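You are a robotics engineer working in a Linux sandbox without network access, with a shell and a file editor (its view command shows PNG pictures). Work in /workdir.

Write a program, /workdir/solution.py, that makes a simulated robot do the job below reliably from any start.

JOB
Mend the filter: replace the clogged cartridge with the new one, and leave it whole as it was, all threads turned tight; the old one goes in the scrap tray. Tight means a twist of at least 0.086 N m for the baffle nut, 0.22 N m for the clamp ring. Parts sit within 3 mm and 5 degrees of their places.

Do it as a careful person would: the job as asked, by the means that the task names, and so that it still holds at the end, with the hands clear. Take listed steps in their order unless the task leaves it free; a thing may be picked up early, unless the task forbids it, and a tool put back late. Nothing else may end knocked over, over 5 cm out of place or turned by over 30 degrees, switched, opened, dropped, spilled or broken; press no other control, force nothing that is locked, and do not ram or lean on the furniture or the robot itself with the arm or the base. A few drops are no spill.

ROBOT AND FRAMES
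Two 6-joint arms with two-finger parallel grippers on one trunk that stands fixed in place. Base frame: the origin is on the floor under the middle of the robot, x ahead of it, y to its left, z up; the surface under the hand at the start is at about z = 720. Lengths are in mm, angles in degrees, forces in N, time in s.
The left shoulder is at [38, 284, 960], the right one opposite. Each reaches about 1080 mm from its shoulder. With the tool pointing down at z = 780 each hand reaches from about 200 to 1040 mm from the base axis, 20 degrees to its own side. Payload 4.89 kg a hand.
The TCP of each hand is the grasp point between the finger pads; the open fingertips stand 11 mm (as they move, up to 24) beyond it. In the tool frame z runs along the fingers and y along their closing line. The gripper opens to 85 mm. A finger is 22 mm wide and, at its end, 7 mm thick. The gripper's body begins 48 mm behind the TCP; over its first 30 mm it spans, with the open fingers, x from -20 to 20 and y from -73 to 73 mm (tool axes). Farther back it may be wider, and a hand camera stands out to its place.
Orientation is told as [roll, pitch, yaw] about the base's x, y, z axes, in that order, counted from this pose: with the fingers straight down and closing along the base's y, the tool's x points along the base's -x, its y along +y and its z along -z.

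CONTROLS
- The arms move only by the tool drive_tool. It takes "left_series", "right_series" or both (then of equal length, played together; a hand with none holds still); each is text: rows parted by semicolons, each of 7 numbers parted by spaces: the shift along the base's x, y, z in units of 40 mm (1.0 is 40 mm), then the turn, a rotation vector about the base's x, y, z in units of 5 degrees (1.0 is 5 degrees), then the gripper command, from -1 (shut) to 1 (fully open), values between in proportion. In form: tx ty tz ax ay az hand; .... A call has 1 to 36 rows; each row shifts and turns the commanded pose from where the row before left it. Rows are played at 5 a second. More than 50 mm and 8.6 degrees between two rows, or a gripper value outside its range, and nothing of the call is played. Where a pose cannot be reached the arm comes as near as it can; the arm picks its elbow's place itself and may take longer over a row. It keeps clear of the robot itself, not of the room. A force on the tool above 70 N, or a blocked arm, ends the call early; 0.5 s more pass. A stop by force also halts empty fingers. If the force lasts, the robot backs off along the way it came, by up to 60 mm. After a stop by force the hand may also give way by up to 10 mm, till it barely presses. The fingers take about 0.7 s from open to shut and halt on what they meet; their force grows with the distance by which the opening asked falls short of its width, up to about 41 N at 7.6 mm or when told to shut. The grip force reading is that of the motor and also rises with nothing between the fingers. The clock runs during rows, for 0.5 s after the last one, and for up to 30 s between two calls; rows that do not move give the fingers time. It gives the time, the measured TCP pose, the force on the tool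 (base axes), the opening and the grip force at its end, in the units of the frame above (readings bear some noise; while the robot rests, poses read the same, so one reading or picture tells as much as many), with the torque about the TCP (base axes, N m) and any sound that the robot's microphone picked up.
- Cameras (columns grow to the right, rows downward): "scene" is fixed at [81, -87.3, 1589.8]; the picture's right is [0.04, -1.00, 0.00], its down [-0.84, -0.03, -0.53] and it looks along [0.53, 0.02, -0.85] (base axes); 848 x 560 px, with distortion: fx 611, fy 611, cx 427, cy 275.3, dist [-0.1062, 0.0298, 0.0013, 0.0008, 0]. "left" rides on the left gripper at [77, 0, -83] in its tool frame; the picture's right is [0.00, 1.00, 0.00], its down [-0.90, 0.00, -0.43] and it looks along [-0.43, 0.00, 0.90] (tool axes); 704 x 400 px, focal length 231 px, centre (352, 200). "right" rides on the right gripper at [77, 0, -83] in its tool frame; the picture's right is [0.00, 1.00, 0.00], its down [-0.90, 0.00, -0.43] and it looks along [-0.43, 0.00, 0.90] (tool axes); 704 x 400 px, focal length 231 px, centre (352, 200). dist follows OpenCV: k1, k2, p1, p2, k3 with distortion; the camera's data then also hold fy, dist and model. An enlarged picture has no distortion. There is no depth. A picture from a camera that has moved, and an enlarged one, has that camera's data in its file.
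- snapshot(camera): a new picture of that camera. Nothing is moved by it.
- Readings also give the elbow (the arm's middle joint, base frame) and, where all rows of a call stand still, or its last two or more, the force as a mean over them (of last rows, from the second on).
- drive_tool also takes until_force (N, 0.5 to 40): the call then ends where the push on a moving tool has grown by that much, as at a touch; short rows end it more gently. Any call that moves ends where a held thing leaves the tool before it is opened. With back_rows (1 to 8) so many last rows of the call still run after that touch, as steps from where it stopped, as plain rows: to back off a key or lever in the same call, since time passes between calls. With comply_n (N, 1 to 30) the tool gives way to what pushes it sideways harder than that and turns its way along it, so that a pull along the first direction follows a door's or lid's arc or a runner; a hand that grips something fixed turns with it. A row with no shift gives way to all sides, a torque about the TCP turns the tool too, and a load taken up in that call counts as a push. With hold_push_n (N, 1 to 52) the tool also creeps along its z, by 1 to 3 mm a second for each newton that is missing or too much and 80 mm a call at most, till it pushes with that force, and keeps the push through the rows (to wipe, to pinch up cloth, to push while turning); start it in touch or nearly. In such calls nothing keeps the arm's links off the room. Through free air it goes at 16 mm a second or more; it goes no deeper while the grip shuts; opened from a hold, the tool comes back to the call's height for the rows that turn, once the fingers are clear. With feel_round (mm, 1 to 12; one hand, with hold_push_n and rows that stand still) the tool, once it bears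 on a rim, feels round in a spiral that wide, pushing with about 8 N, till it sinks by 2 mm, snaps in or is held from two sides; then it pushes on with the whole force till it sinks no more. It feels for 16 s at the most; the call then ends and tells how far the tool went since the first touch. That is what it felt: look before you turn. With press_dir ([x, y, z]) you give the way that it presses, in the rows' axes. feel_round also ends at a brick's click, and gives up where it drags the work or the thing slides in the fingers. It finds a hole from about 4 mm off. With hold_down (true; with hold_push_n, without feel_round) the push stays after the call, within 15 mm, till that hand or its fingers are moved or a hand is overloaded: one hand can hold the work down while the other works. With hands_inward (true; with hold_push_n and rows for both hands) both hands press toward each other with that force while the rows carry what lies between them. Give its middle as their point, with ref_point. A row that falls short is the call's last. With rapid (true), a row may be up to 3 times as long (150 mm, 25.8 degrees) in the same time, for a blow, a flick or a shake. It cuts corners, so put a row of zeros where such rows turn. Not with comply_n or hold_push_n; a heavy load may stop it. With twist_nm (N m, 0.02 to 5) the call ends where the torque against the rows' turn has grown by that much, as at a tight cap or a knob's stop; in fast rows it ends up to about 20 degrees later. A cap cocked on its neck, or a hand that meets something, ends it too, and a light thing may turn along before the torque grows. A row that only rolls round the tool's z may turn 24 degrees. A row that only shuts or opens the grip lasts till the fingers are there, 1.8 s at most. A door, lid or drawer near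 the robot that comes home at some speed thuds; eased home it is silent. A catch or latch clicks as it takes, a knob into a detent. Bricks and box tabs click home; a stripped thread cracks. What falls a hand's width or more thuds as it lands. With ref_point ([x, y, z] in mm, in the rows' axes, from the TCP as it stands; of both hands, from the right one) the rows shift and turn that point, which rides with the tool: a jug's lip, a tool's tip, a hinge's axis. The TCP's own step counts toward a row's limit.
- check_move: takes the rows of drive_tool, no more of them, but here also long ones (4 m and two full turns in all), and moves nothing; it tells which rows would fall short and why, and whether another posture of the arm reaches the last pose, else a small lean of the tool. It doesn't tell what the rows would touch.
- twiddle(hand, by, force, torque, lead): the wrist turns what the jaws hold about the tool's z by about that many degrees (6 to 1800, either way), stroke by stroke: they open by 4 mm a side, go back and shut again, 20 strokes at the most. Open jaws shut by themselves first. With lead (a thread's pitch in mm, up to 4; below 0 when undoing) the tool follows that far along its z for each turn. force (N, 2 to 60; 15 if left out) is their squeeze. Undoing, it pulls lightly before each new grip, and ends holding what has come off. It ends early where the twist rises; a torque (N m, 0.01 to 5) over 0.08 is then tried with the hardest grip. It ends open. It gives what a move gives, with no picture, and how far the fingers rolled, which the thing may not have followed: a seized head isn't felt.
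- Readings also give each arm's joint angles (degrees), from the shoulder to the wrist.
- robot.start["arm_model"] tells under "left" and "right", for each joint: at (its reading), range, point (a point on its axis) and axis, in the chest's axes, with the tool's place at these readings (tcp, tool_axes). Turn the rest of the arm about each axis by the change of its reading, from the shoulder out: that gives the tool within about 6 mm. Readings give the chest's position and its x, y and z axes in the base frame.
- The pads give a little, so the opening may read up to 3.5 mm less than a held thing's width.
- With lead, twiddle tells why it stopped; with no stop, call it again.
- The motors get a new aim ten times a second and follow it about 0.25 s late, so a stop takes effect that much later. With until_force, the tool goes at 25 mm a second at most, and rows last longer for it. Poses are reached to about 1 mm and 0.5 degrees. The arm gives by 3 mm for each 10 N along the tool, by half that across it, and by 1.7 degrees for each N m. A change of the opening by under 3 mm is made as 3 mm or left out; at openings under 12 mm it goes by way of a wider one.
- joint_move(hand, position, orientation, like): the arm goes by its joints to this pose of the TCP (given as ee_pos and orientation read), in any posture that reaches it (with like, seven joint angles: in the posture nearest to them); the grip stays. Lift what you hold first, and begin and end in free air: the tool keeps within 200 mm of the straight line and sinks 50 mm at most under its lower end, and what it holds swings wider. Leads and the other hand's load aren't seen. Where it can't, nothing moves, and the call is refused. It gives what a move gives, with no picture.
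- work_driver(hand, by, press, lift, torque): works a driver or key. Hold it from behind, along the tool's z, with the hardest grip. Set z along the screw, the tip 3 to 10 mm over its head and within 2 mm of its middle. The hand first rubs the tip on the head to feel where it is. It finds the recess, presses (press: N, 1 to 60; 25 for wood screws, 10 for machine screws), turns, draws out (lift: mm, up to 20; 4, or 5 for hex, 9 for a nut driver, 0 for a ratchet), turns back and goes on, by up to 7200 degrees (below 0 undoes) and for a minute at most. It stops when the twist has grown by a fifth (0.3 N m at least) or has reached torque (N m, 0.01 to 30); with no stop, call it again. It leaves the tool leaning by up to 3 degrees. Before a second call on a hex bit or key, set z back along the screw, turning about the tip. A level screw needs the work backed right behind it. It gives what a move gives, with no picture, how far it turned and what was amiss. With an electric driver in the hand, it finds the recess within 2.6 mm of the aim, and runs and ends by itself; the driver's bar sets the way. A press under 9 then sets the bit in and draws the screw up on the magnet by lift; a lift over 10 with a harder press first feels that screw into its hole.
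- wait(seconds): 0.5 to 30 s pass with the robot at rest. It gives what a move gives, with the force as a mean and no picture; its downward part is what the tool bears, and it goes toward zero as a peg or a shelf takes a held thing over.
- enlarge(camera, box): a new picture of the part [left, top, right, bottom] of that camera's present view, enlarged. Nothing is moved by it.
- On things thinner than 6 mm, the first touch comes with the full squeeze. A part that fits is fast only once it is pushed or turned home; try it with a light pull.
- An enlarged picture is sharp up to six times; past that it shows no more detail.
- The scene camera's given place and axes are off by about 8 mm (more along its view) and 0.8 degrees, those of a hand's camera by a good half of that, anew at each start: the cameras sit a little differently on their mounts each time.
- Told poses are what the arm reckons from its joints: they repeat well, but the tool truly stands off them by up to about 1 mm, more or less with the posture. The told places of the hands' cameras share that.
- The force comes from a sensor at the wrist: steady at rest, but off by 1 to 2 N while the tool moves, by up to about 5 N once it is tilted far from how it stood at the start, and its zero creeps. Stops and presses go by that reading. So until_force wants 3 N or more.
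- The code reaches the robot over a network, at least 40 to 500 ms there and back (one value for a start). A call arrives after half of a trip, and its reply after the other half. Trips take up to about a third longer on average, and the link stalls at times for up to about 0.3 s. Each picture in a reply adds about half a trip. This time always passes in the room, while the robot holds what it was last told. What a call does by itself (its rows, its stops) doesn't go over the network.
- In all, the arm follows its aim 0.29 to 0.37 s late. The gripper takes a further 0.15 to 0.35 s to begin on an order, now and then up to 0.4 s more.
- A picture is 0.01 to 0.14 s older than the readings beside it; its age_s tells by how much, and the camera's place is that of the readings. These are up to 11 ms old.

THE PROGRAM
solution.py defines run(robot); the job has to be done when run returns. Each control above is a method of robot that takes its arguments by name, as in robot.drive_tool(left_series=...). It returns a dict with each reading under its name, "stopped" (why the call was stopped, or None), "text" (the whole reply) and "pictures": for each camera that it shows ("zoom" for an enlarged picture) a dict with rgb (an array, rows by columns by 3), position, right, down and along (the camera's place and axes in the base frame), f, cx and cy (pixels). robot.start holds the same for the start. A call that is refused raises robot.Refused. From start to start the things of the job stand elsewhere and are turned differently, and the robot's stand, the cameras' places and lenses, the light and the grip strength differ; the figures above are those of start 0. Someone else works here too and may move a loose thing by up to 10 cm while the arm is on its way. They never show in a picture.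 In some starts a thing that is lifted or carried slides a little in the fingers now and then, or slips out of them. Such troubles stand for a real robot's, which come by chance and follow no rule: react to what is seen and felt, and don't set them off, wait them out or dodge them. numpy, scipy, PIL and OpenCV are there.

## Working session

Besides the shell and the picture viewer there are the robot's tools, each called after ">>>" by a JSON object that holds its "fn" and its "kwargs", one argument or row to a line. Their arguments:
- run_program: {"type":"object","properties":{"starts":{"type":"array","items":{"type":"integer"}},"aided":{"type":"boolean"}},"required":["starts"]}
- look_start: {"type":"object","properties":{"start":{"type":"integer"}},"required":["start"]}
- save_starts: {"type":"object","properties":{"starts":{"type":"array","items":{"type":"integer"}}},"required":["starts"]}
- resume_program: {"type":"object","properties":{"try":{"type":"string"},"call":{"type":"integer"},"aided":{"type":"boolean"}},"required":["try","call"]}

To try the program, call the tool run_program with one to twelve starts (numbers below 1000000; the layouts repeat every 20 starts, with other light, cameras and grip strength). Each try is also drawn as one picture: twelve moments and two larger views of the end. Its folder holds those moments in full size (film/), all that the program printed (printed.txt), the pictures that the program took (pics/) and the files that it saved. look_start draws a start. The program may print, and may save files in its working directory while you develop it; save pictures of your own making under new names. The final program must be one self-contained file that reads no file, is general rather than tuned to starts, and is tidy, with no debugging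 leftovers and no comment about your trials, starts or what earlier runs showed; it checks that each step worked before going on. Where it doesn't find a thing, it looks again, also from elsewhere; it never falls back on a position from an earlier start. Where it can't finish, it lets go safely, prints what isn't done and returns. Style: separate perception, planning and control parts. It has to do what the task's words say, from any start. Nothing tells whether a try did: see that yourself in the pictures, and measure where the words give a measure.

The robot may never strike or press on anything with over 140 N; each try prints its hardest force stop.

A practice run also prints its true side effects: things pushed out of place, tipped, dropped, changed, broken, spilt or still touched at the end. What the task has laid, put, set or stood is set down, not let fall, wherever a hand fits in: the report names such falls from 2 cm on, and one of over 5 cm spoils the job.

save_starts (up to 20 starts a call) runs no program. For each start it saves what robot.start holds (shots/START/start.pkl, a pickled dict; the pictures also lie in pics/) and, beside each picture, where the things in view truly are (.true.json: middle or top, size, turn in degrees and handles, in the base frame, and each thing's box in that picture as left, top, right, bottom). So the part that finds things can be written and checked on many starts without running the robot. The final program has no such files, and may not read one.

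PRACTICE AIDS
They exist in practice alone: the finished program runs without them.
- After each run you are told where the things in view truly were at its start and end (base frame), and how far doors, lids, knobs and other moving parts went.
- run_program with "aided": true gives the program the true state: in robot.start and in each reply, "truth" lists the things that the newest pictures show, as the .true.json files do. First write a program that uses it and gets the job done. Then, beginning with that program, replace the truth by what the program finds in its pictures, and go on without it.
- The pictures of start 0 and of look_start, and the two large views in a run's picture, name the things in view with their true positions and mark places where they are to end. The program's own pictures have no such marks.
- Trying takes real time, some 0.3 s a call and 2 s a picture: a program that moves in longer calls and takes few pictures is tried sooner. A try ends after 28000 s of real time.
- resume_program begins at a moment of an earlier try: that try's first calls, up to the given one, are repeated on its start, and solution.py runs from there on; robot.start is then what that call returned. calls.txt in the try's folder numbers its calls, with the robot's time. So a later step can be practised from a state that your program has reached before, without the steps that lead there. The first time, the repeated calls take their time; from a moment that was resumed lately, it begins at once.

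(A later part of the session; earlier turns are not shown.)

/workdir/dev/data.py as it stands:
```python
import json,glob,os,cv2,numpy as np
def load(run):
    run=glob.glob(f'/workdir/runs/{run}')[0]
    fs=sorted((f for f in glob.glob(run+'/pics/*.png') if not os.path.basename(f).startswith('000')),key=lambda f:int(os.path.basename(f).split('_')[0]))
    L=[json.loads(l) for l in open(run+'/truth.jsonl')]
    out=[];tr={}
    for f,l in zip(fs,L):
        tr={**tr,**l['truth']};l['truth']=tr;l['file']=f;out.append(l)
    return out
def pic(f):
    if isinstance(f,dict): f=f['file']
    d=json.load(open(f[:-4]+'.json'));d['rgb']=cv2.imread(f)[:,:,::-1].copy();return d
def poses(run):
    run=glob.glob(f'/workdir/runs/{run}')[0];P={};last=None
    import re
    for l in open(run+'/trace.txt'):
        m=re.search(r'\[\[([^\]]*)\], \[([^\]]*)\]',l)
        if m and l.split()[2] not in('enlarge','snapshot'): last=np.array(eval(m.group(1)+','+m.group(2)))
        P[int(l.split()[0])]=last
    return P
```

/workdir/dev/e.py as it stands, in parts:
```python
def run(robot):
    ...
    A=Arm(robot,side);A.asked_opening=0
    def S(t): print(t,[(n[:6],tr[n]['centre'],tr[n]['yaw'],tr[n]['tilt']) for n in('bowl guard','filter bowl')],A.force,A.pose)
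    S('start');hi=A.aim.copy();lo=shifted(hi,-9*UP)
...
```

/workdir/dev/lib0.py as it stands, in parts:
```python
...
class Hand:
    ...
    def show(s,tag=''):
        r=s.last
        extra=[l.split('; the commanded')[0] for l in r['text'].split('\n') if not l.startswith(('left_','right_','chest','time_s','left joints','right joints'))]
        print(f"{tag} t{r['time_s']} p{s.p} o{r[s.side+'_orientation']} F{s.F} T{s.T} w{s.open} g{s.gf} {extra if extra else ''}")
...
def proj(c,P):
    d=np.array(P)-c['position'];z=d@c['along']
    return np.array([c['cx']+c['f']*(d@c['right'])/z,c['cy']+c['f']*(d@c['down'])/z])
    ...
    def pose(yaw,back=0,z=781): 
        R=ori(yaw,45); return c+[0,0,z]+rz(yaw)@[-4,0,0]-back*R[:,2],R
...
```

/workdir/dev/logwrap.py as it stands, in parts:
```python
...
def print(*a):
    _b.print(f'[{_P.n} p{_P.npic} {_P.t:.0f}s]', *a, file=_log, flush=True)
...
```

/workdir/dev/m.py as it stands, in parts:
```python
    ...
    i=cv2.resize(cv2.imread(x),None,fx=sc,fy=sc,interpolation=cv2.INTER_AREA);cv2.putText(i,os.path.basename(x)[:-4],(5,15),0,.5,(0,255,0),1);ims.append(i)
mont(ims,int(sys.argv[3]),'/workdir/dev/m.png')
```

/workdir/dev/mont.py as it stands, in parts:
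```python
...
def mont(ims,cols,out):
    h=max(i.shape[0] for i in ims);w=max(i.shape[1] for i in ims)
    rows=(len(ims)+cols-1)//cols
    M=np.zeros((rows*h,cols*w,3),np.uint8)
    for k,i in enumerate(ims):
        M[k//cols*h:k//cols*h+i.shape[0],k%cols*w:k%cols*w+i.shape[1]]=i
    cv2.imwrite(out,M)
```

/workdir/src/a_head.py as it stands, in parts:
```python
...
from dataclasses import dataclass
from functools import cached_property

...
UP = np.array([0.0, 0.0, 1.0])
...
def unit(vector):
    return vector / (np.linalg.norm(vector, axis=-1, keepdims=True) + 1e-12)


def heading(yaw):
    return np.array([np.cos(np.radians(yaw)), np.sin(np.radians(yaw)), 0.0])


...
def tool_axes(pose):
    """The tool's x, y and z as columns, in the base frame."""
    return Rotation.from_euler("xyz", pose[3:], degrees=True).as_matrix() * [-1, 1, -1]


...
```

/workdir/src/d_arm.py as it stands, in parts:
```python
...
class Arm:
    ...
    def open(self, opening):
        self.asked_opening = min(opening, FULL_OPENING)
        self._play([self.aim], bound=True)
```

```bash
cd /workdir
cat > src/b_parts.py <<'E'

# =============================================================================
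# The parts
# =============================================================================

@dataclass(frozen=True, eq=False)
class Part:
    """A turned part, with heights counted from its foot."""

    name: str
    drums: tuple            # (radius, bottom, top, colour) of each cylinder
    bores: tuple = ()       # (radius, height) of each hole's rim
    seat: float = 0.0       # its foot above the table in the whole filter
    width: float = 0.0      # what the fingers close on
    hold: float = 0.0       # the TCP above the foot in a grasp from above

    @property
    def height(self):
        return max(drum[2] for drum in self.drums)

    @property
    def radius(self):
        return max(drum[0] for drum in self.drums)


NIPPLE = Part("drain nipple", ((4.5, 69, 75, "gold"), (2.5, 75, 81, "gold")), seat=44)
BOWL = Part("bowl", ((24.5, 0, 3, "pale"), (19.3, 3, 69, None), *NIPPLE.drums),
            seat=44, width=38.4, hold=55)
GUARD = Part("bowl guard", ((24.5, 0, 3, None), (22, 3, 69, "red"), (20, 69, 71, "red")),
             ((8, 71),), seat=47, width=44, hold=55)
RING = Part("clamp ring", ((29.2, 0, 16, "dark"),), seat=38, width=58, hold=23)
NUT = Part("baffle nut", ((14.5, 0, 3, "pale"), (11, 3, 17, "pale")), ((3, 0), (3, 17)),
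           seat=83, width=21.6, hold=29)
NEW = Part("new cartridge", ((12, 0, 32, "gold"),), ((6.3, 0), (6.3, 32)),
           seat=51, width=24, hold=32)
OLD = Part("clogged cartridge", ((12, 0, 32, "dark"),), NEW.bores, seat=51, width=24, hold=32)
STEM = Part("stem", ((6, 0, 32, "dark"), (3, 32, 42, None)), seat=51)


@dataclass
class Place:
    """Where a part is: the middle of its foot and the way its axis points."""

    foot: np.ndarray
    axis: np.ndarray

    def at(self, height):
        return self.foot + height * self.axis

    @property
    def tilt(self):
        return np.degrees(np.arccos(np.clip(self.axis[2], -1, 1)))
E
cat > src/c_see.py <<'E'

# =============================================================================
# Perception: pictures
# =============================================================================

class View:
    """One picture with its pinhole camera."""

    def __init__(self, picture):
        self.rgb = np.ascontiguousarray(picture["rgb"], np.uint8)
        self.focal = np.array([picture["f"], picture.get("fy", picture["f"])])
        self.centre = np.array([picture["cx"], picture["cy"]])
        self.told_eye = np.array(picture["position"], float)
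        self.told_axes = np.array([picture["right"], picture["down"], picture["along"]], float)
        self.eye, self.axes = self.told_eye, self.told_axes
        self.white = np.ones(3)
        if np.any(picture.get("dist", 0)):
            matrix = np.vstack([np.column_stack([np.diag(self.focal), self.centre]), UP])
            self.rgb = cv2.undistort(self.rgb, matrix, np.array(picture["dist"], float))

    def remount(self, error):
        """Correct the told camera by a shift and a turn in its own axes."""
        self.eye = self.told_eye + error[:3] @ self.told_axes
        self.axes = Rotation.from_rotvec(error[3:], degrees=True).as_matrix() @ self.told_axes

    def project(self, points):
        local = (points - self.eye) @ self.axes.T
        return self.centre + self.focal * local[..., :2] / np.maximum(local[..., 2:], 1.0)

    def pixels_per_mm(self, point):
        return self.focal[0] / max((point - self.eye) @ self.axes[2], 30.0)

    def shows(self, pixels):
        return np.all((pixels > 1) & (pixels < np.array(self.rgb.shape[1::-1]) - 2), axis=-1)

    def lookup(self, image, pixels):
        index = np.rint(np.clip(pixels, 0, np.array(image.shape[1::-1]) - 1)).astype(int)
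        return image[index[..., 1], index[..., 0]]

    @cached_property
    def colours(self):
        smooth = cv2.GaussianBlur((self.rgb / self.white).astype(np.float32), (0, 0), 1.0)
        hue, saturation, value = cv2.split(cv2.cvtColor(smooth, cv2.COLOR_RGB2HSV))
        dark = value < 0.55 * np.percentile(value, 65)
        return {"red": ((hue < 16) | (hue > 335)) & (saturation > 0.25),
                "gold": (hue > 27) & (hue < 62) & (saturation > 0.35),
                "pale": (saturation < 0.25) & ~dark,
                "dark": dark}

    @cached_property
    def gradients(self):
        """Slopes of the logarithm of each colour, so that shade does not weaken an edge."""
        image = cv2.GaussianBlur(np.log(self.rgb.astype(np.float32) + 20), (0, 0), 1.0)
        return [cv2.Sobel(image, -1, *order, scale=0.125) for order in ((1, 0), (0, 1))]

    def grain(self, blur):
        """The direction of the edge near each pixel as a doubled angle; zero without one."""
        gx, gy = self.gradients
        products = np.dstack([(a * b).sum(2) for a, b in ((gx, gx), (gy, gy), (gx, gy))])
        xx, yy, xy = cv2.split(cv2.GaussianBlur(products, (0, 0), blur))
        return (xx - yy + 2j * xy) / (xx + yy + 4e-4 / blur)


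# =============================================================================
# Perception: fitting a part's outline to pictures
# =============================================================================

@cache
def outline_samples(part, spacing):
    """Rows of (radius, height, angle, side): rims with side 0, flanks with side 1 or -1."""
    rims = [(r, z) for r, bottom, top, _ in part.drums for z in (bottom, top)] + list(part.bores)
    rows = [(r, z, angle, 0) for r, z in rims
            for angle in np.linspace(0, 2 * np.pi, int(2 * np.pi * r / spacing) + 7)[1:]]
    rows += [(r, z, 0, side) for r, bottom, top, _ in part.drums for side in (-1, 1)
             for z in np.arange(bottom + 2, top - 1, spacing)]
    return np.array(rows)


def lay_out(part, samples, place, eye):
    """The samples' points and tangents as seen from the eye, for one place or many,
    and whether the part's own body leaves them in sight."""
    radius, z, angle, side = samples.T
    foot, axis = np.broadcast_arrays(place.foot, place.axis)
    eye_z = np.sum((eye - foot) * axis, axis=-1, keepdims=True)
    across = eye - foot - eye_z * axis
    eye_x = np.linalg.norm(across, axis=-1, keepdims=True) + 1e-9
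    frame = np.stack([across / eye_x, np.cross(axis, across / eye_x), axis], axis=-2)
    angle = angle + side * np.arccos(np.minimum(radius / eye_x, 1))
    x, y, z = np.broadcast_arrays(radius * np.cos(angle), radius * np.sin(angle), z)
    tangents = np.where(side[:, None], UP, np.stack([-y, x, 0 * x], axis=-1) / radius[:, None])

    in_sight = (side == 0) | (eye_x > radius)
    nearest = (y * y - x * (eye_x - x)) / ((eye_x - x) ** 2 + y * y + 1e-9)
    for drum_radius, bottom, top, _ in part.drums:
        ends = [(level - z) / (eye_z - z + 1e-9) for level in (bottom + 0.05, top - 0.05)]
        enter, leave = np.maximum(np.minimum(*ends), 0), np.maximum(*ends)
        t = np.clip(nearest, enter, leave)
        in_sight &= (leave < enter) | (np.hypot(x + t * (eye_x - x), y - t * y) > drum_radius - 0.05)
    return foot[..., None, :] + np.stack([x, y, z], axis=-1) @ frame, tangents @ frame, in_sight


def outline(view, part, place, spacing=2.0):
    """The outline's pixels, their normals, and which of them the view can show."""
    points, tangents, in_sight = lay_out(part, outline_samples(part, spacing), place, view.eye)
    pixels = view.project(points)
    normals = unit(view.project(points + 0.1 * tangents) - pixels)[..., ::-1] * [1, -1]
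    return pixels, normals, in_sight


def edge_score(view, grain, part, place, spacing=2.0):
    """How well the picture's edges run along the outline: 1 at best, about 0 by chance."""
    pixels, normals, in_sight = outline(view, part, place, spacing)
    match = (view.lookup(grain, pixels) * (normals[..., 0] - 1j * normals[..., 1]) ** 2).real
    return np.sum(match * (in_sight & view.shows(pixels)), axis=-1) / (in_sight.sum(axis=-1) + 1)


def colour_score(view, part, place):
    """The share of the part's surface that shows its colour."""
    shares = []
    for colour in {drum[3] for drum in part.drums} - {None}:
        samples = np.array([(r * inset, bottom + (top - bottom) * level, angle, 0)
                            for r, bottom, top, own in part.drums if own == colour
                            for inset, level in ((0.8, 0), (1, 0.3), (1, 0.7), (0.8, 1))
                            for angle in np.arange(8) * np.pi / 4])
        points, _, in_sight = lay_out(part, samples, place, view.eye)
        pixels = view.project(points)
        match = view.lookup(view.colours[colour], pixels) & view.shows(pixels)
        shares.append(np.sum(match & in_sight, axis=-1) / (in_sight.sum(axis=-1) + 1e-9))
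    return np.min(shares, axis=0)


def nearest_edges(view, pixels, normals, reach):
    """For each pixel the edge along its normal within the reach, and the trust in it."""
    steps = np.linspace(-reach, reach, 41)
    probes = (pixels[:, None] + steps[:, None] * normals[:, None]).astype(np.float32)
    gx, gy = (cv2.remap(image, probes, None, cv2.INTER_CUBIC) for image in view.gradients)
    nx, ny = normals.T[:, :, None, None]
    strength = np.linalg.norm(gx * nx + gy * ny, axis=2) - np.linalg.norm(gx * ny - gy * nx, axis=2)
    peaks = strength * (strength >= ndimage.maximum_filter1d(strength, 3, mode="constant", cval=9))
    trust = np.clip(peaks, 0, None) ** 2 / (peaks ** 2 + 0.02 ** 2)
    best = np.argmax(trust * np.exp(-0.7 * (steps / reach) ** 2), axis=1)
    return pixels + steps[best, None] * normals, trust[np.arange(len(best)), best]


def fit_outline(views, part, arrange, spread, reaches=(3.0, 2.0, 1.2, 0.7, 0.7)):
    """Find the values, expected within `spread` of zero, for which the place that
    `arrange(values)` returns lays the part's outline on the edges of all the views."""
    values = np.zeros(len(spread))
    for reach in reaches:
        place, matches = arrange(values), []
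        for view in views:
            pixels, normals, in_sight = outline(view, part, place)
            scale = view.pixels_per_mm(place.at(part.height / 2))
            edges, trust = nearest_edges(view, pixels, normals, max(reach * scale, 2.0))
            weight = trust * (in_sight & view.shows(pixels)) / (0.3 * max(reach * scale, 2.0))
            matches.append((view, edges, normals * weight[:, None]))

        def misfit(trial):
            moved = arrange(trial)
            gaps = np.concatenate([np.sum((outline(view, part, moved)[0] - edges) * pull, axis=1)
                                   for view, edges, pull in matches])
            return np.append(np.sign(gaps) * np.sqrt(np.log1p(gaps ** 2)), trial / spread)

        values = least_squares(misfit, values, max_nfev=4).x
    return values
E
cat > dev/lib.py <<'E'
import sys;sys.path.insert(0,'/workdir/dev')
import glob,time,pickle
for _f in sorted(glob.glob('/workdir/src/*.py')): exec(compile(open(_f).read(),_f,'exec'))
from data import *;from mont import *
np.set_printoptions(suppress=True, precision=2, linewidth=200)
def draw(view,items,scale=1):
    im=cv2.resize(view.rgb[:,:,::-1].copy(),None,fx=scale,fy=scale,interpolation=cv2.INTER_CUBIC if scale>1 else cv2.INTER_AREA)
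    for part,place in items:
        p,n,s=outline(view,part,place)
        for q in p[s]: cv2.circle(im,tuple(np.rint(np.clip(((q+.5)*scale-.5)*8,-1e6,1e6)).astype(int).tolist()),7,(0,255,0),-1,cv2.LINE_AA,3)
    return im
E
sed -i 's/from functools import cached_property/from functools import cache, cached_property/' src/a_head.py
cat > dev/t_cal.py <<'E'
from lib import *
ims=[];M={}
for s in (20,24,26,29,31,33,36,39):
    L=load(f'017_start{s}');c=np.array([*L[0]['truth']['bowl guard']['centre'][:2],767.])
    V=[View(pic(l)) for l in L if l['tag']=='cal']
    G=Part('g',((22,10,69,'red'),(20,69,71,'red')),((8,71),))
    def arr(v):
        for w in V: w.remount(v[3:])
        return Place(c+v[:3],UP)
    t=time.time();v=fit_outline(V,G,arr,np.array([20,20,20,4,4,4,.6,.6,.6]),(8,6,4,3,2,1.2,.7,.5))
    print(s,v,time.time()-t,np.array([edge_score(w,w.grain(1.5),G,arr(v)) for w in V]));M[s]=v
    if s==20: ims=[draw(w,[(GUARD,arr(v)),(RING,Place(arr(v).at(-9),UP)),(NIPPLE,Place(arr(v).at(-3),UP))],1.4) for w in V[2:3]+V[5:]]
mont(ims,2,'/workdir/dev/m.png');pickle.dump(M,open('/workdir/dev/mounts.pkl','wb'))
E
cd dev && python3 t_cal.py
```

```text
20 [-0.11  0.98  0.59 -4.29  3.02  4.54  0.25 -0.07  0.29] 1.0602686405181885 [0.93 0.87 0.86 0.91 0.84 0.91 0.62 0.67]
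24 [ 1.86 -0.67  0.59 -1.49  1.47  0.21 -0.   -0.16  0.04] 1.2374267578125 [0.92 0.9  0.88 0.89 0.92 0.92 0.63 0.63]
26 [ 1.08 -1.22  1.07 -0.42  4.19 -6.53 -0.16  0.12 -0.07] 1.328418493270874 [0.94 0.8  0.82 0.9  0.81 0.9  0.6  0.61]
29 [ 0.92 -0.42  0.67 -2.91  0.92 -4.52  0.36 -0.23  0.23] 1.3402659893035889 [0.92 0.83 0.85 0.91 0.82 0.91 0.62 0.65]
31 [ 1.02  0.37  0.77 -5.15  0.07 -0.43 -0.46 -0.32  0.04] 1.0461125373840332 [0.91 0.84 0.8  0.89 0.79 0.89 0.59 0.63]
33 [ 0.7   1.75  2.2  -0.22  5.17 -5.51  0.57  0.28  0.38] 1.2544834613800049 [0.92 0.92 0.91 0.88 0.91 0.88 0.59 0.48]
36 [-0.66 -1.71  0.22 -0.08 -3.5   6.78 -0.18  0.02  0.15] 1.0851964950561523 [0.95 0.8  0.85 0.9  0.8  0.9  0.58 0.63]
39 [ 0.3   1.48  0.26 -4.99  3.11  7.43 -0.48  0.   -0.08] 1.150738000869751 [0.94 0.82 0.84 0.89 0.76 0.9  0.62 0.61]
```

View /workdir/dev/m.png

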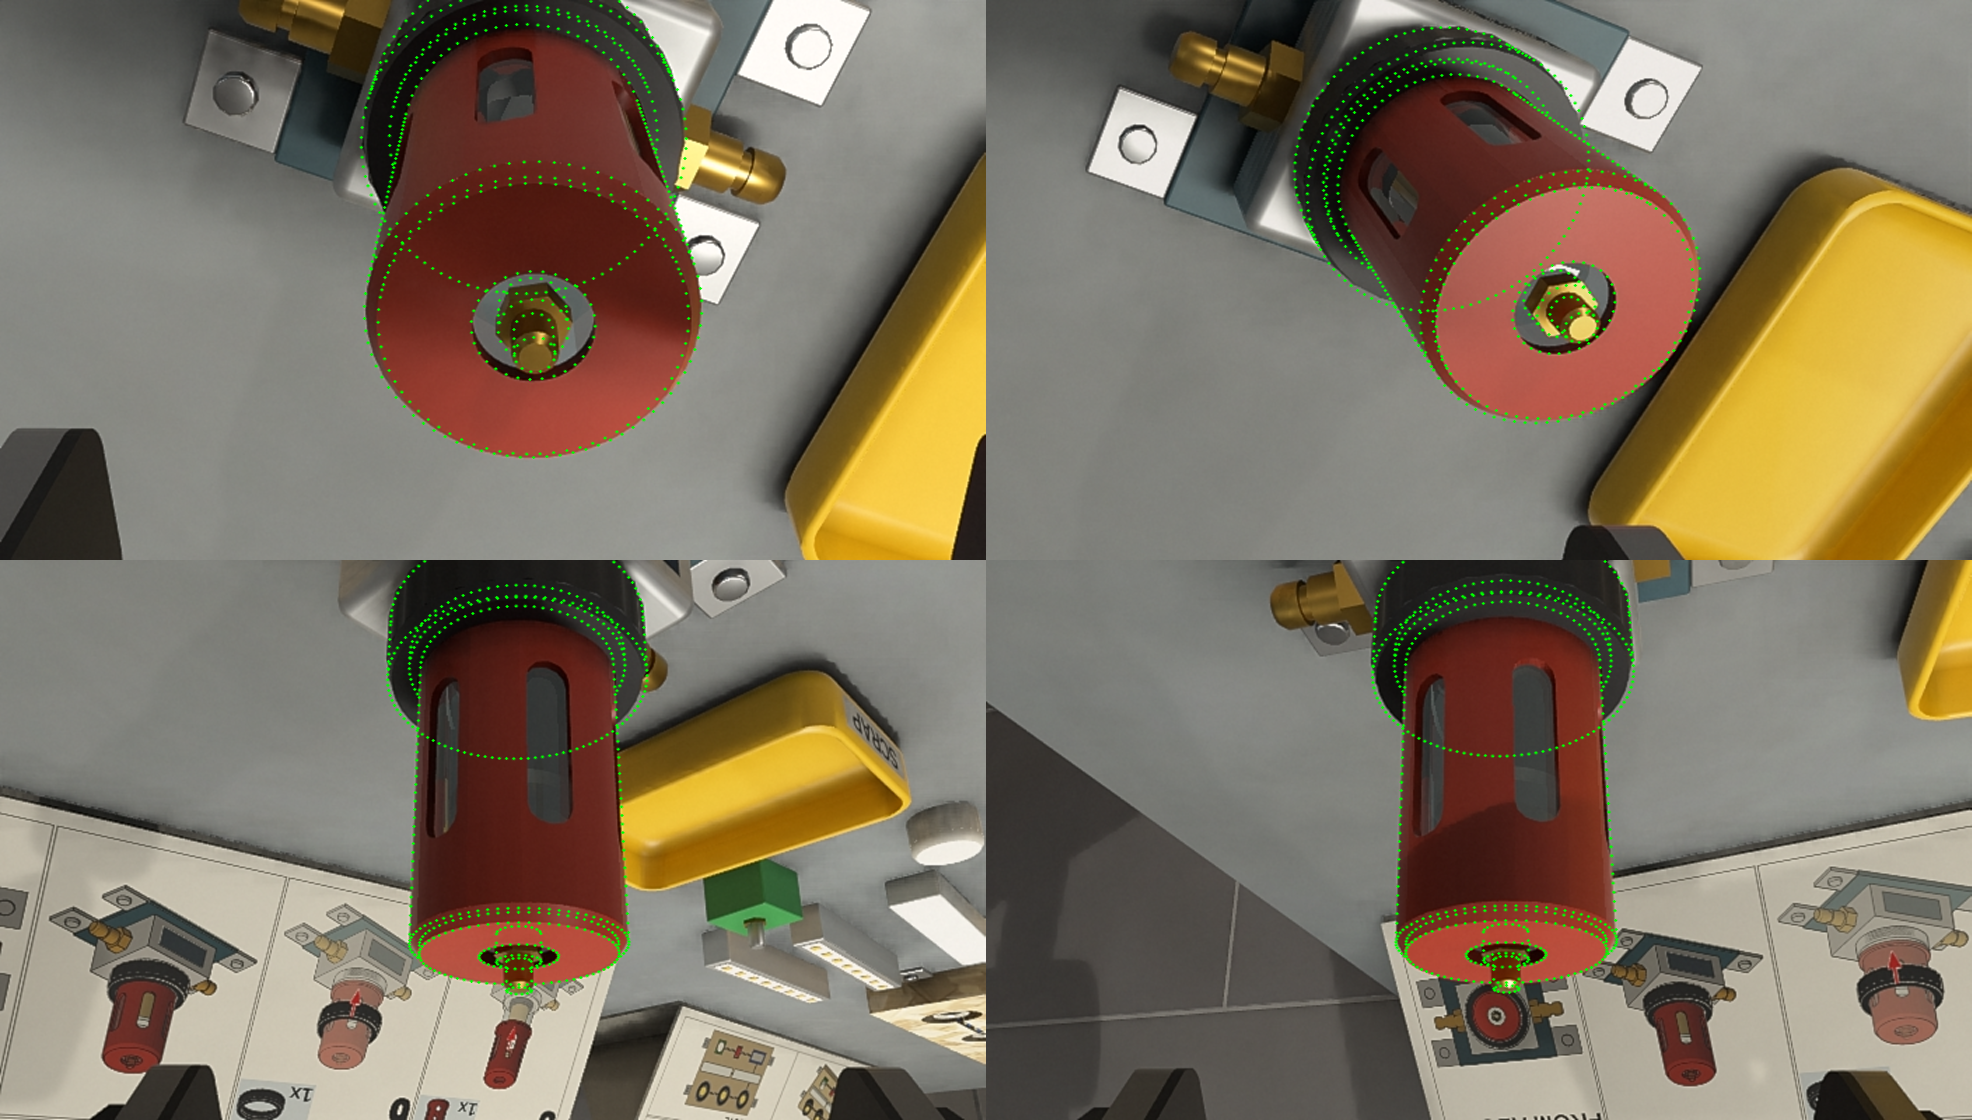

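```bash
cd /workdir && cat > src/b_parts.py <<'E'

# =============================================================================
# The parts
# =============================================================================

@dataclass(frozen=True, eq=False)
class Part:
    """A turned part, with heights counted from its foot."""

    name: str
    profile: tuple          # (radius, height) of each rim, from the foot up
    colours: tuple          # (colour, from height, to height)
    seat: float = 0.0       # its foot above the table in the whole filter
    width: float = 0.0      # what the fingers close on
    hold: float = 0.0       # the TCP above the foot in a grasp
    covered: float = 0.0    # the height up to which another part may hide it

    @property
    def height(self):
        return self.profile[-1][1]

    @property
    def radius(self):
        return max(self.profile)[0]

    @property
    def drums(self):
        """(radius, bottom, top) of the cylinders that fill the profile."""
        return [(min(r0, r1), z0, z1)
                for (r0, z0), (r1, z1) in zip(self.profile, self.profile[1:]) if z1 > z0]


NIPPLE = Part("drain nipple", ((4.5, 69), (4.5, 74), (2.7, 74), (2.7, 80), (2, 81)),
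              (("gold", 74, 81),), seat=44)
BOWL = Part("bowl", ((24.5, 0), (24.5, 3), (19.3, 3), (19.3, 66), (17, 69), *NIPPLE.profile),
            (("pale", 0, 3), ("gold", 70, 81)), seat=44, width=38.4, hold=55)
GUARD = Part("bowl guard", ((24.5, 0), (24.5, 3), (22, 3), (22, 68), (20, 71), (8, 71)),
             (("red", 40, 71),), seat=47, width=44, hold=55, covered=17)
RING = Part("clamp ring", ((29.2, 0), (29.2, 14), (28, 16)), (("dark", 0, 16),),
            seat=38, width=58, hold=23)
NUT = Part("baffle nut", ((3, 0), (14.5, 0), (14.5, 3), (11, 3), (11, 17), (3, 17)),
           (("pale", 0, 17),), seat=83, width=21.6, hold=29)
NEW = Part("new cartridge", ((6.3, 0), (12, 0), (12, 32), (6.3, 32)), (("gold", 0, 32),),
           seat=51, width=24, hold=32)
OLD = Part("clogged cartridge", NEW.profile, (("dark", 0, 32),), seat=51, width=24, hold=32)
STEM = Part("stem", ((6, 0), (6, 32), (3, 32), (3, 42)), (("dark", 0, 32),), seat=51)


@dataclass
class Place:
    """Where a part is: the middle of its foot and the way its axis points."""

    foot: np.ndarray
    axis: np.ndarray

    def at(self, height):
        return self.foot + height * self.axis

    @property
    def tilt(self):
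        return np.degrees(np.arccos(np.clip(self.axis[2], -1, 1)))
E
python3 - <<'E'
s=open('/workdir/src/c_see.py').read()
a=s.index('    rims = [(r, z) for r, bottom');b=s.index('def lay_out')
s=s[:a]+'''    rims = [(r, z, angle, 0) for r, z in part.profile
            for angle in np.linspace(0, 2 * np.pi, int(2 * np.pi * r / spacing) + 7)[1:]]
    flanks = [(r, z, 0, side) for r, bottom, top in part.drums for side in (-1, 1)
              for z in np.arange(bottom + 2, top - 1.5, spacing)]
    return np.array([row for row in rims + flanks if row[1] >= part.covered])


@cache
def surface_samples(part, low, high):
    """Rows like those of the outline, spread over the faces between two heights."""
    faces = [(np.array(a), np.array(b)) for a, b in zip(part.profile, part.profile[1:])]
    spots = [spot for a, b in faces
             for spot in np.linspace(a, b, int(np.linalg.norm(b - a) / 12) + 3)[1:-1]]
    return np.array([(r, z, angle, 0) for r, z in spots if low <= z <= high
                     for angle in np.arange(8) * np.pi / 4])


'''+s[b:]
s=s.replace("for drum_radius, bottom, top, _ in part.drums","for drum_radius, bottom, top in part.drums")
a=s.index('    for colour in {drum[3]');b=s.index('        pixels = view.project(points)\n        match = view.lookup(view.colours')
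s=s[:a]+'''    for colour, low, high in part.colours:
        points, _, in_sight = lay_out(part, surface_samples(part, low, high), place, view.eye)
'''+s[b:]
open('/workdir/src/c_see.py','w').write(s)
E
cat > dev/t_dim.py <<'E'
from lib import *
from dataclasses import replace
def refit(part,obs,reach,fixz=()):
    # obs: (view,place); free each rim's r,z
    prof=np.array(part.profile,float);out=[]
    for i,(r,z) in enumerate(prof):
        A=[];b=[]
        for w,pl in obs:
            S=np.array([(r,z,a,0) for a in np.arange(0,6.28,.1)]);P,T,vis=lay_out(part,S,pl,w.eye);p=w.project(P);n=unit(w.project(P+.1*T)-p)[:,::-1]*[1,-1]
            k=w.pixels_per_mm(pl.at(z));e,t=nearest_edges(w,p,n,reach*k);t=t*vis*w.shows(p)
            J=[np.sum((w.project(lay_out(part,S+d,pl,w.eye)[0])-p)*n,1)*10/k for d in([.1,0,0,0],[0,.1,0,0])]
            A.append(np.array(J).T*t[:,None]);b.append(np.sum((e-p)*n,1)/k*t)
        A=np.vstack(A);b=np.concatenate(b);x=np.zeros(2)
        for _ in range(20):
            W=1/np.sqrt(1+((b-A@x)/.15)**2);x=np.linalg.lstsq(np.vstack([A*W[:,None],np.eye(2)*.3]),np.append(b*W,[0,0]),rcond=None)[0]
        out.append(tuple(np.round([r,z]+x*(z>=part.covered),2).tolist()))
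    return replace(part,profile=tuple(out))
if __name__=='__main__':
  G=GUARD
  for it in range(2):
    obs=[];M={}
    for s in (20,24,26,29,31,33,36,39):
        L=load(f'017_start{s}');c=np.array([*L[0]['truth']['bowl guard']['centre'][:2],767.])
        V=[View(pic(l)) for l in L if l['tag']=='cal'];F=[w.focal for w in V]
        def arr(v):
            for w,f in zip(V,F): w.remount(v[3:9]);w.focal=f*(1+v[9]/100)
            return Place(c+v[:3],UP)
        v=fit_outline(V,G,arr,np.array([20,20,20,4,4,4,.6,.6,.6,1]),(8,6,4,3,2,1.2,.7,.5,.4))
        print(s,open(f'../runs/017_start{s}/log.txt').readline().split()[-1],v,np.array([edge_score(w,w.grain(1.5),G,arr(v)) for w in V]));M[s]=v
        obs+=[(w,arr(v)) for w in V]
    G=refit(G,obs,.8);print(G.profile)
  pickle.dump(M,open('/workdir/dev/mounts.pkl','wb'))
  print(refit(refit(NIPPLE,[(w,Place(p.at(-3),UP)) for w,p in obs],.6),[(w,Place(p.at(-3),UP)) for w,p in obs],.4).profile)
  R=Part('r',(*RING.profile,(22,16),(22,77)),())
  print(refit(R,[(w,Place(p.at(-9),UP)) for w,p in obs],1).profile)
E
cd dev && python3 t_dim.py
```

```text
20 left [-0.08  1.    6.88 -4.46  5.38 -0.29  0.29 -0.11  0.31 -0.18] [0.92 0.9  0.89 0.93 0.87 0.92 0.41 0.41]
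24 right [ 1.85 -0.67  0.38 -1.48  1.5  -0.31 -0.09 -0.15  0.02  0.45] [0.92 0.91 0.88 0.92 0.93 0.92 0.79 0.77]
26 right [ 1.08 -1.26  0.72 -0.35  4.11 -7.84 -0.25  0.15 -0.04  1.02] [0.94 0.84 0.87 0.91 0.85 0.91 0.71 0.76]
29 left [ 0.92 -0.4   0.29 -2.95  0.45 -3.41  0.39 -0.24  0.26 -0.2 ] [0.92 0.87 0.87 0.92 0.85 0.91 0.76 0.73]
31 left [ 1.05  0.38  0.46 -5.18 -0.26  0.1  -0.45 -0.33  0.05  0.04] [0.91 0.86 0.85 0.9  0.84 0.91 0.76 0.75]
33 right [ 0.7   1.77  6.44 -0.03  7.07 -8.51  0.48  0.35  0.25  0.09] [0.92 0.93 0.91 0.89 0.92 0.8  0.39 0.41]
36 right [-0.68 -1.69 -0.04 -0.13 -3.42  5.17 -0.31  0.01  0.15  1.21] [0.95 0.84 0.88 0.91 0.85 0.91 0.76 0.79]
39 right [ 0.28  1.45 -0.11 -4.93  2.99  6.56 -0.56  0.02 -0.11  0.83] [0.94 0.86 0.87 0.91 0.82 0.9  0.76 0.78]
((24.5, 0.0), (24.5, 3.0), (22.0, 3.0), (21.94, 67.96), (20.26, 70.98), (7.92, 70.96))
20 left [-0.06  1.    6.97 -4.37  5.34 -0.31  0.33 -0.08  0.27 -0.31] [0.93 0.91 0.9  0.93 0.87 0.92 0.44 0.42]
24 right [ 1.84 -0.67  0.54 -1.45  1.51 -0.32 -0.06 -0.14  0.    0.3 ] [0.92 0.91 0.89 0.92 0.93 0.92 0.79 0.77]
26 right [ 1.12 -1.26  0.87 -0.18  4.   -6.45 -0.18  0.2  -0.06  0.17] [0.94 0.85 0.88 0.91 0.85 0.91 0.72 0.76]
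29 left [ 0.93 -0.38  0.42 -3.04  0.46 -3.44  0.42 -0.26  0.29 -0.31] [0.93 0.87 0.9  0.92 0.86 0.91 0.76 0.74]
31 left [ 1.07  0.39  0.62 -5.19 -0.33  0.33 -0.39 -0.34  0.06 -0.23] [0.91 0.87 0.86 0.9  0.83 0.91 0.76 0.76]
33 right [ 0.67  1.78  6.59 -0.03  7.24 -9.6   0.45  0.36  0.25  0.64] [0.92 0.93 0.92 0.9  0.92 0.79 0.38 0.41]
36 right [-0.62 -1.72  0.1  -0.13 -3.53  5.37 -0.23  0.01  0.17  0.89] [0.95 0.85 0.89 0.91 0.85 0.91 0.75 0.78]
39 right [ 0.29  1.46 -0.03 -4.92  2.9   7.17 -0.52  0.03 -0.06  0.44] [0.95 0.86 0.88 0.92 0.82 0.9  0.76 0.78]
((24.5, 0.0), (24.5, 3.0), (22.0, 3.0), (21.94, 67.93), (20.28, 71.0), (7.93, 70.99))
((4.28, 69.32), (4.53, 73.98), (2.98, 74.15), (2.96, 79.92), (2.01, 81.17))
((29.22, -0.56), (29.26, 12.54), (28.24, 15.81), (22.19, 15.59), (21.97, 77.0))
```

```bash
cd /workdir/dev && cat > t_felt.py <<'E'
from lib import *
import re
M=pickle.load(open('mounts.pkl','rb'))
for s in (20,24,26,29,31,33,36,39):
    L=load(f'017_start{s}');c=np.array(L[0]['truth']['bowl guard']['centre'][:2])
    A=[];b=[];An=[]
    for l in open(f'../runs/017_start{s}/trace.txt'):
        m=re.search(r'(\[\[.*?\], [-\d.]+, [-\d.]+\])',l)
        if not m or 'drive' not in l: continue
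        p,o,F,T,w,g=eval(m.group(1))
        y=heading(o[2]+90)[:2]
        if g>10 and 56<w<60: A.append(y);b.append((np.array(p[:2])-c)@y)
        if g>10 and 20<w<23 and p[2]<839: An.append([*y,(np.array(p[:2])-c)@y])
    An=np.array(An)
    print(s,M[s][:2],'ring',np.linalg.lstsq(np.array(A[:14]),np.array(b[:14]),rcond=None)[0],'nut',np.linalg.lstsq(An[:,:2],An[:,2],rcond=None)[0] if len(An) else '')
E
python3 t_felt.py
```

```text
20 [-0.06  1.  ] ring [0.44 0.57] nut [0.56 0.49]
24 [ 1.84 -0.67] ring [0.06 0.3 ] nut [0.13 0.3 ]
26 [ 1.12 -1.26] ring [-0.17  0.25] nut [-0.08  0.32]
29 [ 0.93 -0.38] ring [0.17 0.18] nut [0.33 0.11]
31 [1.07 0.39] ring [0.11 0.55] nut [0.31 0.41]
33 [0.67 1.78] ring [0.29 0.51] nut [0.24 0.39]
36 [-0.62 -1.72] ring [ 0.23 -0.18] nut [ 0.23 -0.37]
39 [0.29 1.46] ring [-0.19  0.22] nut 
```

```bash
cd /workdir/dev && cat > t_felt2.py <<'E'
from lib import *
from dataclasses import replace
M=pickle.load(open('mounts.pkl','rb'))
G=replace(GUARD,profile=((24.5, 0.0), (24.5, 3.0), (21.95, 3.0), (21.95, 68), (20.3, 71.0), (7.93, 71)))
for s in (24,26,29,31,36,39):
    L=load(f'017_start{s}');P=poses(f'017_start{s}');c=np.array([*L[0]['truth']['bowl guard']['centre'][:2],767.])
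    print(s,M[s])
    for l in L:
        if l['tag'] not in('cal','nipple0','over'): continue
        w=View(pic(l));p=P[l['call']];cam=(w.eye-p[:3])@tool_axes(p);w.remount(M[s][3:9]);w.focal=w.focal*(1+M[s][9]/100)
        v=fit_outline([w],G,lambda v:Place(c+M[s][:3]+v,UP),np.array([5,5,5]))
        if s in (24,36) or l['tag']=='nipple0': print('  ',l['tag'],p,'cam in tool',cam,'fit',v,'in tool',(c+M[s][:3]+v-p[:3])@tool_axes(p),pic(l)['age_s'])
E
python3 t_felt2.py
```

```text
24 [ 1.84 -0.67  0.54 -1.45  1.51 -0.32 -0.06 -0.14  0.    0.3 ]
   over [ 443.   -17.  1119.2   -0.2    0.     0. ] cam in tool [ 75.1   -0.99 -83.1 ] fit [-0.63 -0.23 -0.31] in tool [-141.2    -0.67  351.98] 0.028
   over [ 642.6  -18.5 1120.     0.     0.1    0. ] cam in tool [ 74.74  -0.8  -82.47] fit [-0.09 -0.66 -1.14] in tool [ 57.23  -0.83 353.7 ] 0.014
   cal [ 583.4  -18.  1040.2    0.     0.     0. ] cam in tool [ 75.4  -0.2 -83.1] fit [ 0.09 -0.01 -0.37] in tool [ -1.53  -0.67 273.04] 0.019
   cal [583.1 -17.8 885.    0.    0.  -85.1] cam in tool [ 76.07   1.3  -83.2 ] fit [-0.07  0.06  0.02] in tool [ -0.94   1.59 117.44] 0.029
   cal [583.4 -18.1 884.9   0.   -0.1  25.1] cam in tool [ 75.55  -1.53 -83.13] fit [ 0.31 -0.08  0.34] in tool [ -1.1   -1.32 117.02] 0.04
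   cal [583.2 -18.  884.8   0.1  -0.2 135.1] cam in tool [ 78.63  -0.42 -82.88] fit [-0.01 -0.05 -0.02] in tool [  2.07  -0.84 117.27] 0.037
   cal [553.8  44.4 920.2  -0.1  -0.1  24.8] cam in tool [ 75.83  -1.5  -82.73] fit [ 0.16 -0.04 -0.28] in tool [ -1.59 -70.1  153.07] 0.028
   cal [612.8 -81.6 920.1   0.2   0.3  25. ] cam in tool [ 75.78  -1.1  -83.21] fit [ 0.03  0.03 -0.07] in tool [ -2.09  68.33 152.86] 0.024
   cal [536.  -17.7 883.1   0.3 -44.9  -0.1] cam in tool [ 75.87  -0.57 -81.4 ] fit [ 0.36  0.24 -0.21] in tool [ 46.87  -1.25 116.73] 0.016
   cal [559.5  22.2 882.5   0.  -45.3 -60.1] cam in tool [ 75.68   0.86 -82.16] fit [ 0.01 -0.04  0.01] in tool [ 47.88   1.59 115.05] 0.046
   nipple0 [583.1 -18.5 821.5   0.3   0.   -0.2] cam in tool [ 75.3   -0.93 -82.91] fit [ 0.17 -0.74  0.27] in tool [-1.91 -1.18 53.69] 0.029
26 [ 1.12 -1.26  0.87 -0.18  4.   -6.45 -0.18  0.2  -0.06  0.17]
   nipple0 [624.7  -0.1 821.7  -0.1   0.    0. ] cam in tool [ 75.9   -1.15 -83.4 ] fit [-0.01  0.06  0.14] in tool [-1.41 -1.01 53.69] 0.041
29 [ 0.93 -0.38  0.42 -3.04  0.46 -3.44  0.42 -0.26  0.29 -0.31]
   nipple0 [583.4 -18.  822.2   0.   -0.1  -0.1] cam in tool [ 76.05  -0.73 -83.93] fit [ 0.08 -0.01 -0.03] in tool [-0.51 -0.38 54.81] 0.031
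31 [ 1.07  0.39  0.62 -5.19 -0.33  0.33 -0.39 -0.34  0.06 -0.23]
   nipple0 [583.5 -88.8 821.8   0.2   0.   -0.3] cam in tool [ 76.1    0.09 -84.  ] fit [-0.1  -0.3  -0.39] in tool [-0.48 -0.29 54.58] 0.037
36 [-0.62 -1.72  0.1  -0.13 -3.53  5.37 -0.23  0.01  0.17  0.89]
   over [ 485.    -0.2 1119.3   -0.2   -0.1    0. ] cam in tool [ 77.55  -1.19 -83.23] fit [ 1.81  0.07 -3.23] in tool [-140.57   -0.21  355.68] 0.039
   over [ 684.    -0.1 1120.1   -0.1    0.1    0. ] cam in tool [ 77.34  -1.54 -82.56] fit [ 0.34 -0.18  0.03] in tool [ 58.66  -1.19 353.07] 0.051
   cal [ 625.7   -0.6 1040.7   -0.1   -0.1   -0.1] cam in tool [ 77.95  -1.28 -82.53] fit [ 0.15  0.04 -0.75] in tool [  1.64  -0.6  274.36] 0.038
   cal [626.    0.1 885.1   0.1   0.2 -85.1] cam in tool [ 75.59  -1.33 -82.74] fit [-0.25  0.13  0.26] in tool [ -1.94  -2.21 117.74] 0.039
   cal [625.7   0.1 885.3   0.1   0.   25.1] cam in tool [ 78.36  -0.47 -83.1 ] fit [-0.14  0.11  0.16] in tool [  2.05  -1.14 118.04] 0.045
   cal [625.5   0.1 885.3   0.3   0.  135.1] cam in tool [ 77.21   1.7  -83.09] fit [ 0.16 -0.17  0.17] in tool [  0.73   1.47 118.04] 0.028
   cal [596.2  62.7 920.7  -0.3   0.1  25. ] cam in tool [ 78.07  -0.73 -82.96] fit [ 0.24 -0.08 -0.19] in tool [  1.24 -69.66 154.16] 0.044
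   cal [655.  -64.2 920.1   0.1  -0.1  25.1] cam in tool [ 77.98  -1.14 -83.04] fit [ 0.08 -0.2   0.04] in tool [  1.51  69.09 153.08] 0.021
   cal [578.4  -0.2 882.4   0.1 -45.   -0.2] cam in tool [ 77.43  -1.15 -83.65] fit [ 0.5   0.11 -0.24] in tool [ 48.83  -1.45 114.56] 0.034
   cal [602.3  39.9 882.    0.3 -45.  -60.2] cam in tool [ 76.52  -1.51 -82.33] fit [-0.3   0.68  0.29] in tool [ 48.27  -2.05 113.81] 0.024
   nipple0 [625.1  -0.1 822.1   0.    0.1   0.4] cam in tool [ 77.66  -1.36 -82.76] fit [-0.56 -0.03  0.56] in tool [ 1.19 -1.65 54.45] 0.05
39 [ 0.29  1.46 -0.03 -4.92  2.9   7.17 -0.52  0.03 -0.06  0.44]
   nipple0 [625.   49.9 821.2   0.3   0.   -0.2] cam in tool [ 76.6    1.27 -83.19] fit [-0.53 -0.17  0.11] in tool [ 0.24  1.11 54.12] 0.02
```

```bash
cd /workdir
python3 - <<'E'
s=open('/workdir/src/c_see.py').read()
a=s.index('def fit_outline')
s=s[:a]+'''def refine(view, part, place, spread, frame):
    """Shift and turn the place till the outline lies on the picture's edges. The spread
    tells how much shift and turn to expect along and about the columns of the frame."""
    half = part.height / 2

    def moved(values):
        axis = Rotation.from_rotvec(frame @ values[3:], degrees=True).apply(place.axis)
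        return Place(place.at(half) + frame @ values[:3] - half * axis, axis)

    def misfit(values, edges, pull):
        gaps = np.sum((outline(view, part, moved(values))[0] - edges) * pull, axis=1)
        return np.append(np.sign(gaps) * np.sqrt(np.log1p(gaps ** 2)), values / spread)

    values = np.zeros(6)
    for reach_mm in (3.0, 2.0, 1.2, 0.7, 0.6):
        reach = max(reach_mm * view.pixels_per_mm(place.at(half)), 2.0)
        pixels, normals, in_sight = outline(view, part, moved(values))
        edges, trust = nearest_edges(view, pixels, normals, reach)
        pull = normals * (trust * (in_sight & view.shows(pixels)) / (0.3 * reach))[:, None]
        values = least_squares(misfit, values, args=(edges, pull), method="lm", max_nfev=28).x
    return moved(values)


def find(view, part, guesses, spread, frame=np.eye(3), least=0.4):
    """The places near the guesses at which the view shows the part, the best first."""
    feet, axes = (np.reshape(a, (-1, 3)) for a in np.broadcast_arrays(guesses.foot, guesses.axis))
    middles = feet + axes * part.height / 2
    scale = view.pixels_per_mm(middles.mean(axis=0))
    coarse, fine = view.grain(max(0.8 * scale, 1.0)), view.grain(max(0.3 * scale, 0.7))
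    scores = np.zeros(len(feet))
    shown = np.flatnonzero(view.shows(view.project(middles)))
    for some in np.array_split(shown, len(shown) // 2000 + 1):
        some = some[colour_score(view, part, Place(feet[some], axes[some])) > 0.3]
        scores[some] = edge_score(view, coarse, part, Place(feet[some], axes[some]), spacing=4.0)

    found = []
    for _ in range(4):
        best = np.argmax(scores)
        if scores[best] < least / 2:
            break
        place = refine(view, part, Place(feet[best], axes[best]), spread, frame)
        place.score = edge_score(view, fine, part, place)
        if place.score > least and colour_score(view, part, place) > 0.4:
            found.append(place)
        scores[(np.linalg.norm(middles - middles[best], axis=1) < 5) & (axes @ axes[best] > 0.9)] = 0
    return sorted(found, key=lambda place: -place.score)


def disc_points(centre, radius, step):
    ticks = step * np.arange(-(radius // step), radius // step + 1)
    offsets = np.stack(np.meshgrid(ticks, ticks, [0.0]), axis=-1).reshape(-1, 3)
    return centre + offsets[np.linalg.norm(offsets, axis=1) <= radius]


def fallen_guesses(part, spots):
    """The places of a part that lies on its side or stands on its head at the spots."""
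    headings = np.array([heading(yaw) for yaw in np.arange(0, 360, 500 / part.height)])
    dip = (part.radius - part.width / 2) / (0.8 * part.height)
    axes = np.vstack([unit(headings - dip * UP), -UP])
    heights = np.append(np.full(len(headings), part.radius - dip * part.height / 2), part.height / 2)
    return Place(spots[:, None] + heights[:, None] * UP - axes * part.height / 2, axes)


def solve_mount(views, poses, points):
    """Work out how a hand's camera truly sits, from one fixed point as each view shows it.
    Return the mount's error and the point."""
    rows = np.vstack([np.hstack([tool_axes(pose), np.eye(3)]) for pose in poses])
    arms = np.concatenate([view.told_eye - pose[:3] for view, pose in zip(views, poses)])
    offset = np.linalg.lstsq(rows, arms, rcond=None)[0][3:]
    sights = [view.axes @ (point - view.eye) for view, point in zip(views, points)]

    def misfit(values):
        gaps = []
        for view, sight in zip(views, sights):
            view.remount(Mount(offset, values[3:6], values[6:]))
            gap = view.axes @ (values[:3] - view.eye) - sight
            gaps.append((gap - 0.9 * unit(sight) * (gap @ unit(sight))) / 0.2)
        return np.concatenate([*gaps, values[3:6] / 5, values[6:] / 0.5])

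    fit = least_squares(misfit, np.append(np.mean(points, axis=0), np.zeros(6)), loss="soft_l1")
    return Mount(offset, fit.x[3:6], fit.x[6:]), fit.x[:3], fit.fun
'''
s=s.replace('''    def remount(self, error):
        """Correct the told camera by a shift and a turn in its own axes."""
        self.eye = self.told_eye + error[:3] @ self.told_axes
        self.axes = Rotation.from_rotvec(error[3:], degrees=True).as_matrix() @ self.told_axes
''','''    def remount(self, mount):
        self.eye = self.told_eye - mount.offset + mount.shift @ self.told_axes
        self.axes = Rotation.from_rotvec(mount.turn, degrees=True).as_matrix() @ self.told_axes
''')
s=s.replace('''class View:''','''@dataclass
class Mount:
    """How a camera is off its told place: in the base frame, and in its own axes."""

    offset: np.ndarray
    shift: np.ndarray
    turn: np.ndarray


class View:''')
open('/workdir/src/c_see.py','w').write(s)
s=open('/workdir/src/b_parts.py').read()
s=s.replace("((4.5, 69), (4.5, 74), (2.7, 74), (2.7, 80), (2, 81))","((4.5, 69), (4.5, 74), (3, 74), (3, 80), (2, 81))")
s=s.replace("(22, 68), (20, 71), (8, 71))","(22, 68), (20.3, 71), (8, 71))").replace("((29.2, 0), (29.2, 14), (28, 16))","((29.2, 0), (29.2, 13), (28.2, 16))")
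s=s.replace("    axis: np.ndarray\n","    axis: np.ndarray\n    score: float = 0.0\n")
open('/workdir/src/b_parts.py','w').write(s)
E
cat > dev/t_cal.py <<'E'
from lib import *
M={}
for s in (20,24,26,29,31,33,36,39):
    L=load(f'017_start{s}');P=poses(f'017_start{s}');c=np.array([*L[0]['truth']['bowl guard']['centre'][:2],767.])
    L=[l for l in L if l['tag']=='cal'];V=[View(pic(l)) for l in L];t=time.time()
    F=[find(w,GUARD,Place(disc_points(c,24,1.5),UP),np.array([5,5,5,.4,.4,.4]))[0] for w in V]
    m,p,r=solve_mount(V,[P[l['call']] for l in L],[f.at(71) for f in F])
    print(s,p-c-71*UP,m.offset,m.shift,m.turn,np.array([f.score for f in F]),np.abs(r).max().round(1),round(time.time()-t,1));M[s]=(m,p-118*UP)
pickle.dump(M,open('/workdir/dev/mounts.pkl','wb'))
E
cd dev; python3 t_cal.py
```

```text
20 [ 0.51  0.68 -0.09] [-0.63  0.29  0.35] [-4.14  2.6   5.01] [ 0.28 -0.01  0.24] [0.93 0.91 0.91 0.94 0.87 0.93 0.82 0.82] 1.0 4.3
24 [0.3  0.01 0.17] [ 1.57 -0.68  0.23] [-1.33  1.19  0.18] [ 0.02 -0.1   0.  ] [0.91 0.92 0.91 0.92 0.93 0.93 0.82 0.8 ] 1.5 4.3
26 [0.11 0.   0.77] [ 0.97 -1.22  0.12] [-0.22  3.91 -6.42] [-0.15  0.18 -0.06] [0.95 0.84 0.89 0.91 0.85 0.92 0.77 0.78] 1.3 4.6
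29 [ 0.19  0.17 -0.14] [ 0.68 -0.6   0.55] [-2.75  0.53 -4.28] [ 0.4  -0.17  0.26] [0.93 0.88 0.9  0.93 0.86 0.92 0.8  0.79] 1.8 4.5
31 [ 0.21  0.36 -0.18] [0.83 0.05 0.75] [-5.05 -0.42 -0.34] [-0.37 -0.3   0.02] [0.92 0.88 0.87 0.91 0.84 0.91 0.81 0.81] 1.5 4.5
33 [ 0.47  0.24 -0.15] [0.15 1.52 0.08] [-0.2   3.99 -3.48] [0.58 0.27 0.26] [0.92 0.94 0.92 0.9  0.93 0.92 0.82 0.64] 3.8 5.3
36 [ 0.25 -0.37  0.1 ] [-0.97 -1.28 -0.02] [ 0.05 -3.82  6.5 ] [-0.15  0.03  0.13] [0.95 0.86 0.89 0.91 0.86 0.91 0.81 0.58] 8.6 5.8
39 [-0.09  0.21  0.27] [ 0.37  1.25 -0.39] [-4.9   2.64  7.71] [-0.44  0.04 -0.06] [0.95 0.87 0.89 0.92 0.82 0.91 0.8  0.81] 1.5 6.1
```

```bash
cd /workdir/dev && cat > t_dim2.py <<'E'
from t_dim import *
M=pickle.load(open('mounts.pkl','rb'))
ims=[];obs={k:[] for k in 'bowl nut old stem new'.split()}
parts=dict(bowl=BOWL,nut=NUT,old=OLD,stem=STEM,new=NEW)
for s in (20,24,26,29,31,33,36):
    L=load(f'017_start{s}');P=poses(f'017_start{s}');m,c=M[s]
    def V(l): w=View(pic(l));w.remount(m);return w
    st=[l for l in L if l['tag']=='stack']
    for k,l in zip(parts,st[:4]): obs[k].append((V(l),Place(c+parts[k].seat*UP,UP)))
    for l in L:
        if l['tag']=='new':
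            w=V(l);f=find(w,NEW,Place(disc_points(np.array([*l['truth']['new cartridge']['centre'][:2],c[2]]),5,1.5),UP),np.array([5,5,.01,.01,.01,.01]))
            if f: obs['new'].append((w,f[0]))
for k,p in parts.items():
    q=refit(refit(p,obs[k],1),obs[k],.5);print(k,q.profile)
    for w,pl in obs[k][1:3]:
        u,v=(w.project(pl.at(p.height/2))*2).astype(int);im=draw(w,[(p,pl)],2);u=np.clip(u,200,1200);v=np.clip(v,330,470);ims.append(im[v-330:v+330,u-200:u+200])
mont(ims,5,'m.png')
E
python3 t_dim2.py
```

```text
bowl ((24.58, 1.28), (24.76, 2.31), (19.48, 2.38), (19.53, 65.85), (17.11, 69.86), (4.52, 69.59), (4.62, 73.74), (3.08, 73.71), (2.98, 79.42), (2.04, 80.69))
nut ((3.0, 0.0), (14.44, -0.09), (14.56, 3.33), (10.94, 5.93), (11.04, 17.41), (3.37, 16.9))
old ((6.3, 0.0), (12.09, 0.24), (11.99, 32.25), (6.46, 31.13))
stem ((5.97, -0.32), (5.59, 31.11), (2.99, 32.06), (2.45, 40.05))
new ((6.3, 0.0), (11.95, -0.31), (12.03, 32.25), (6.38, 31.18))
```

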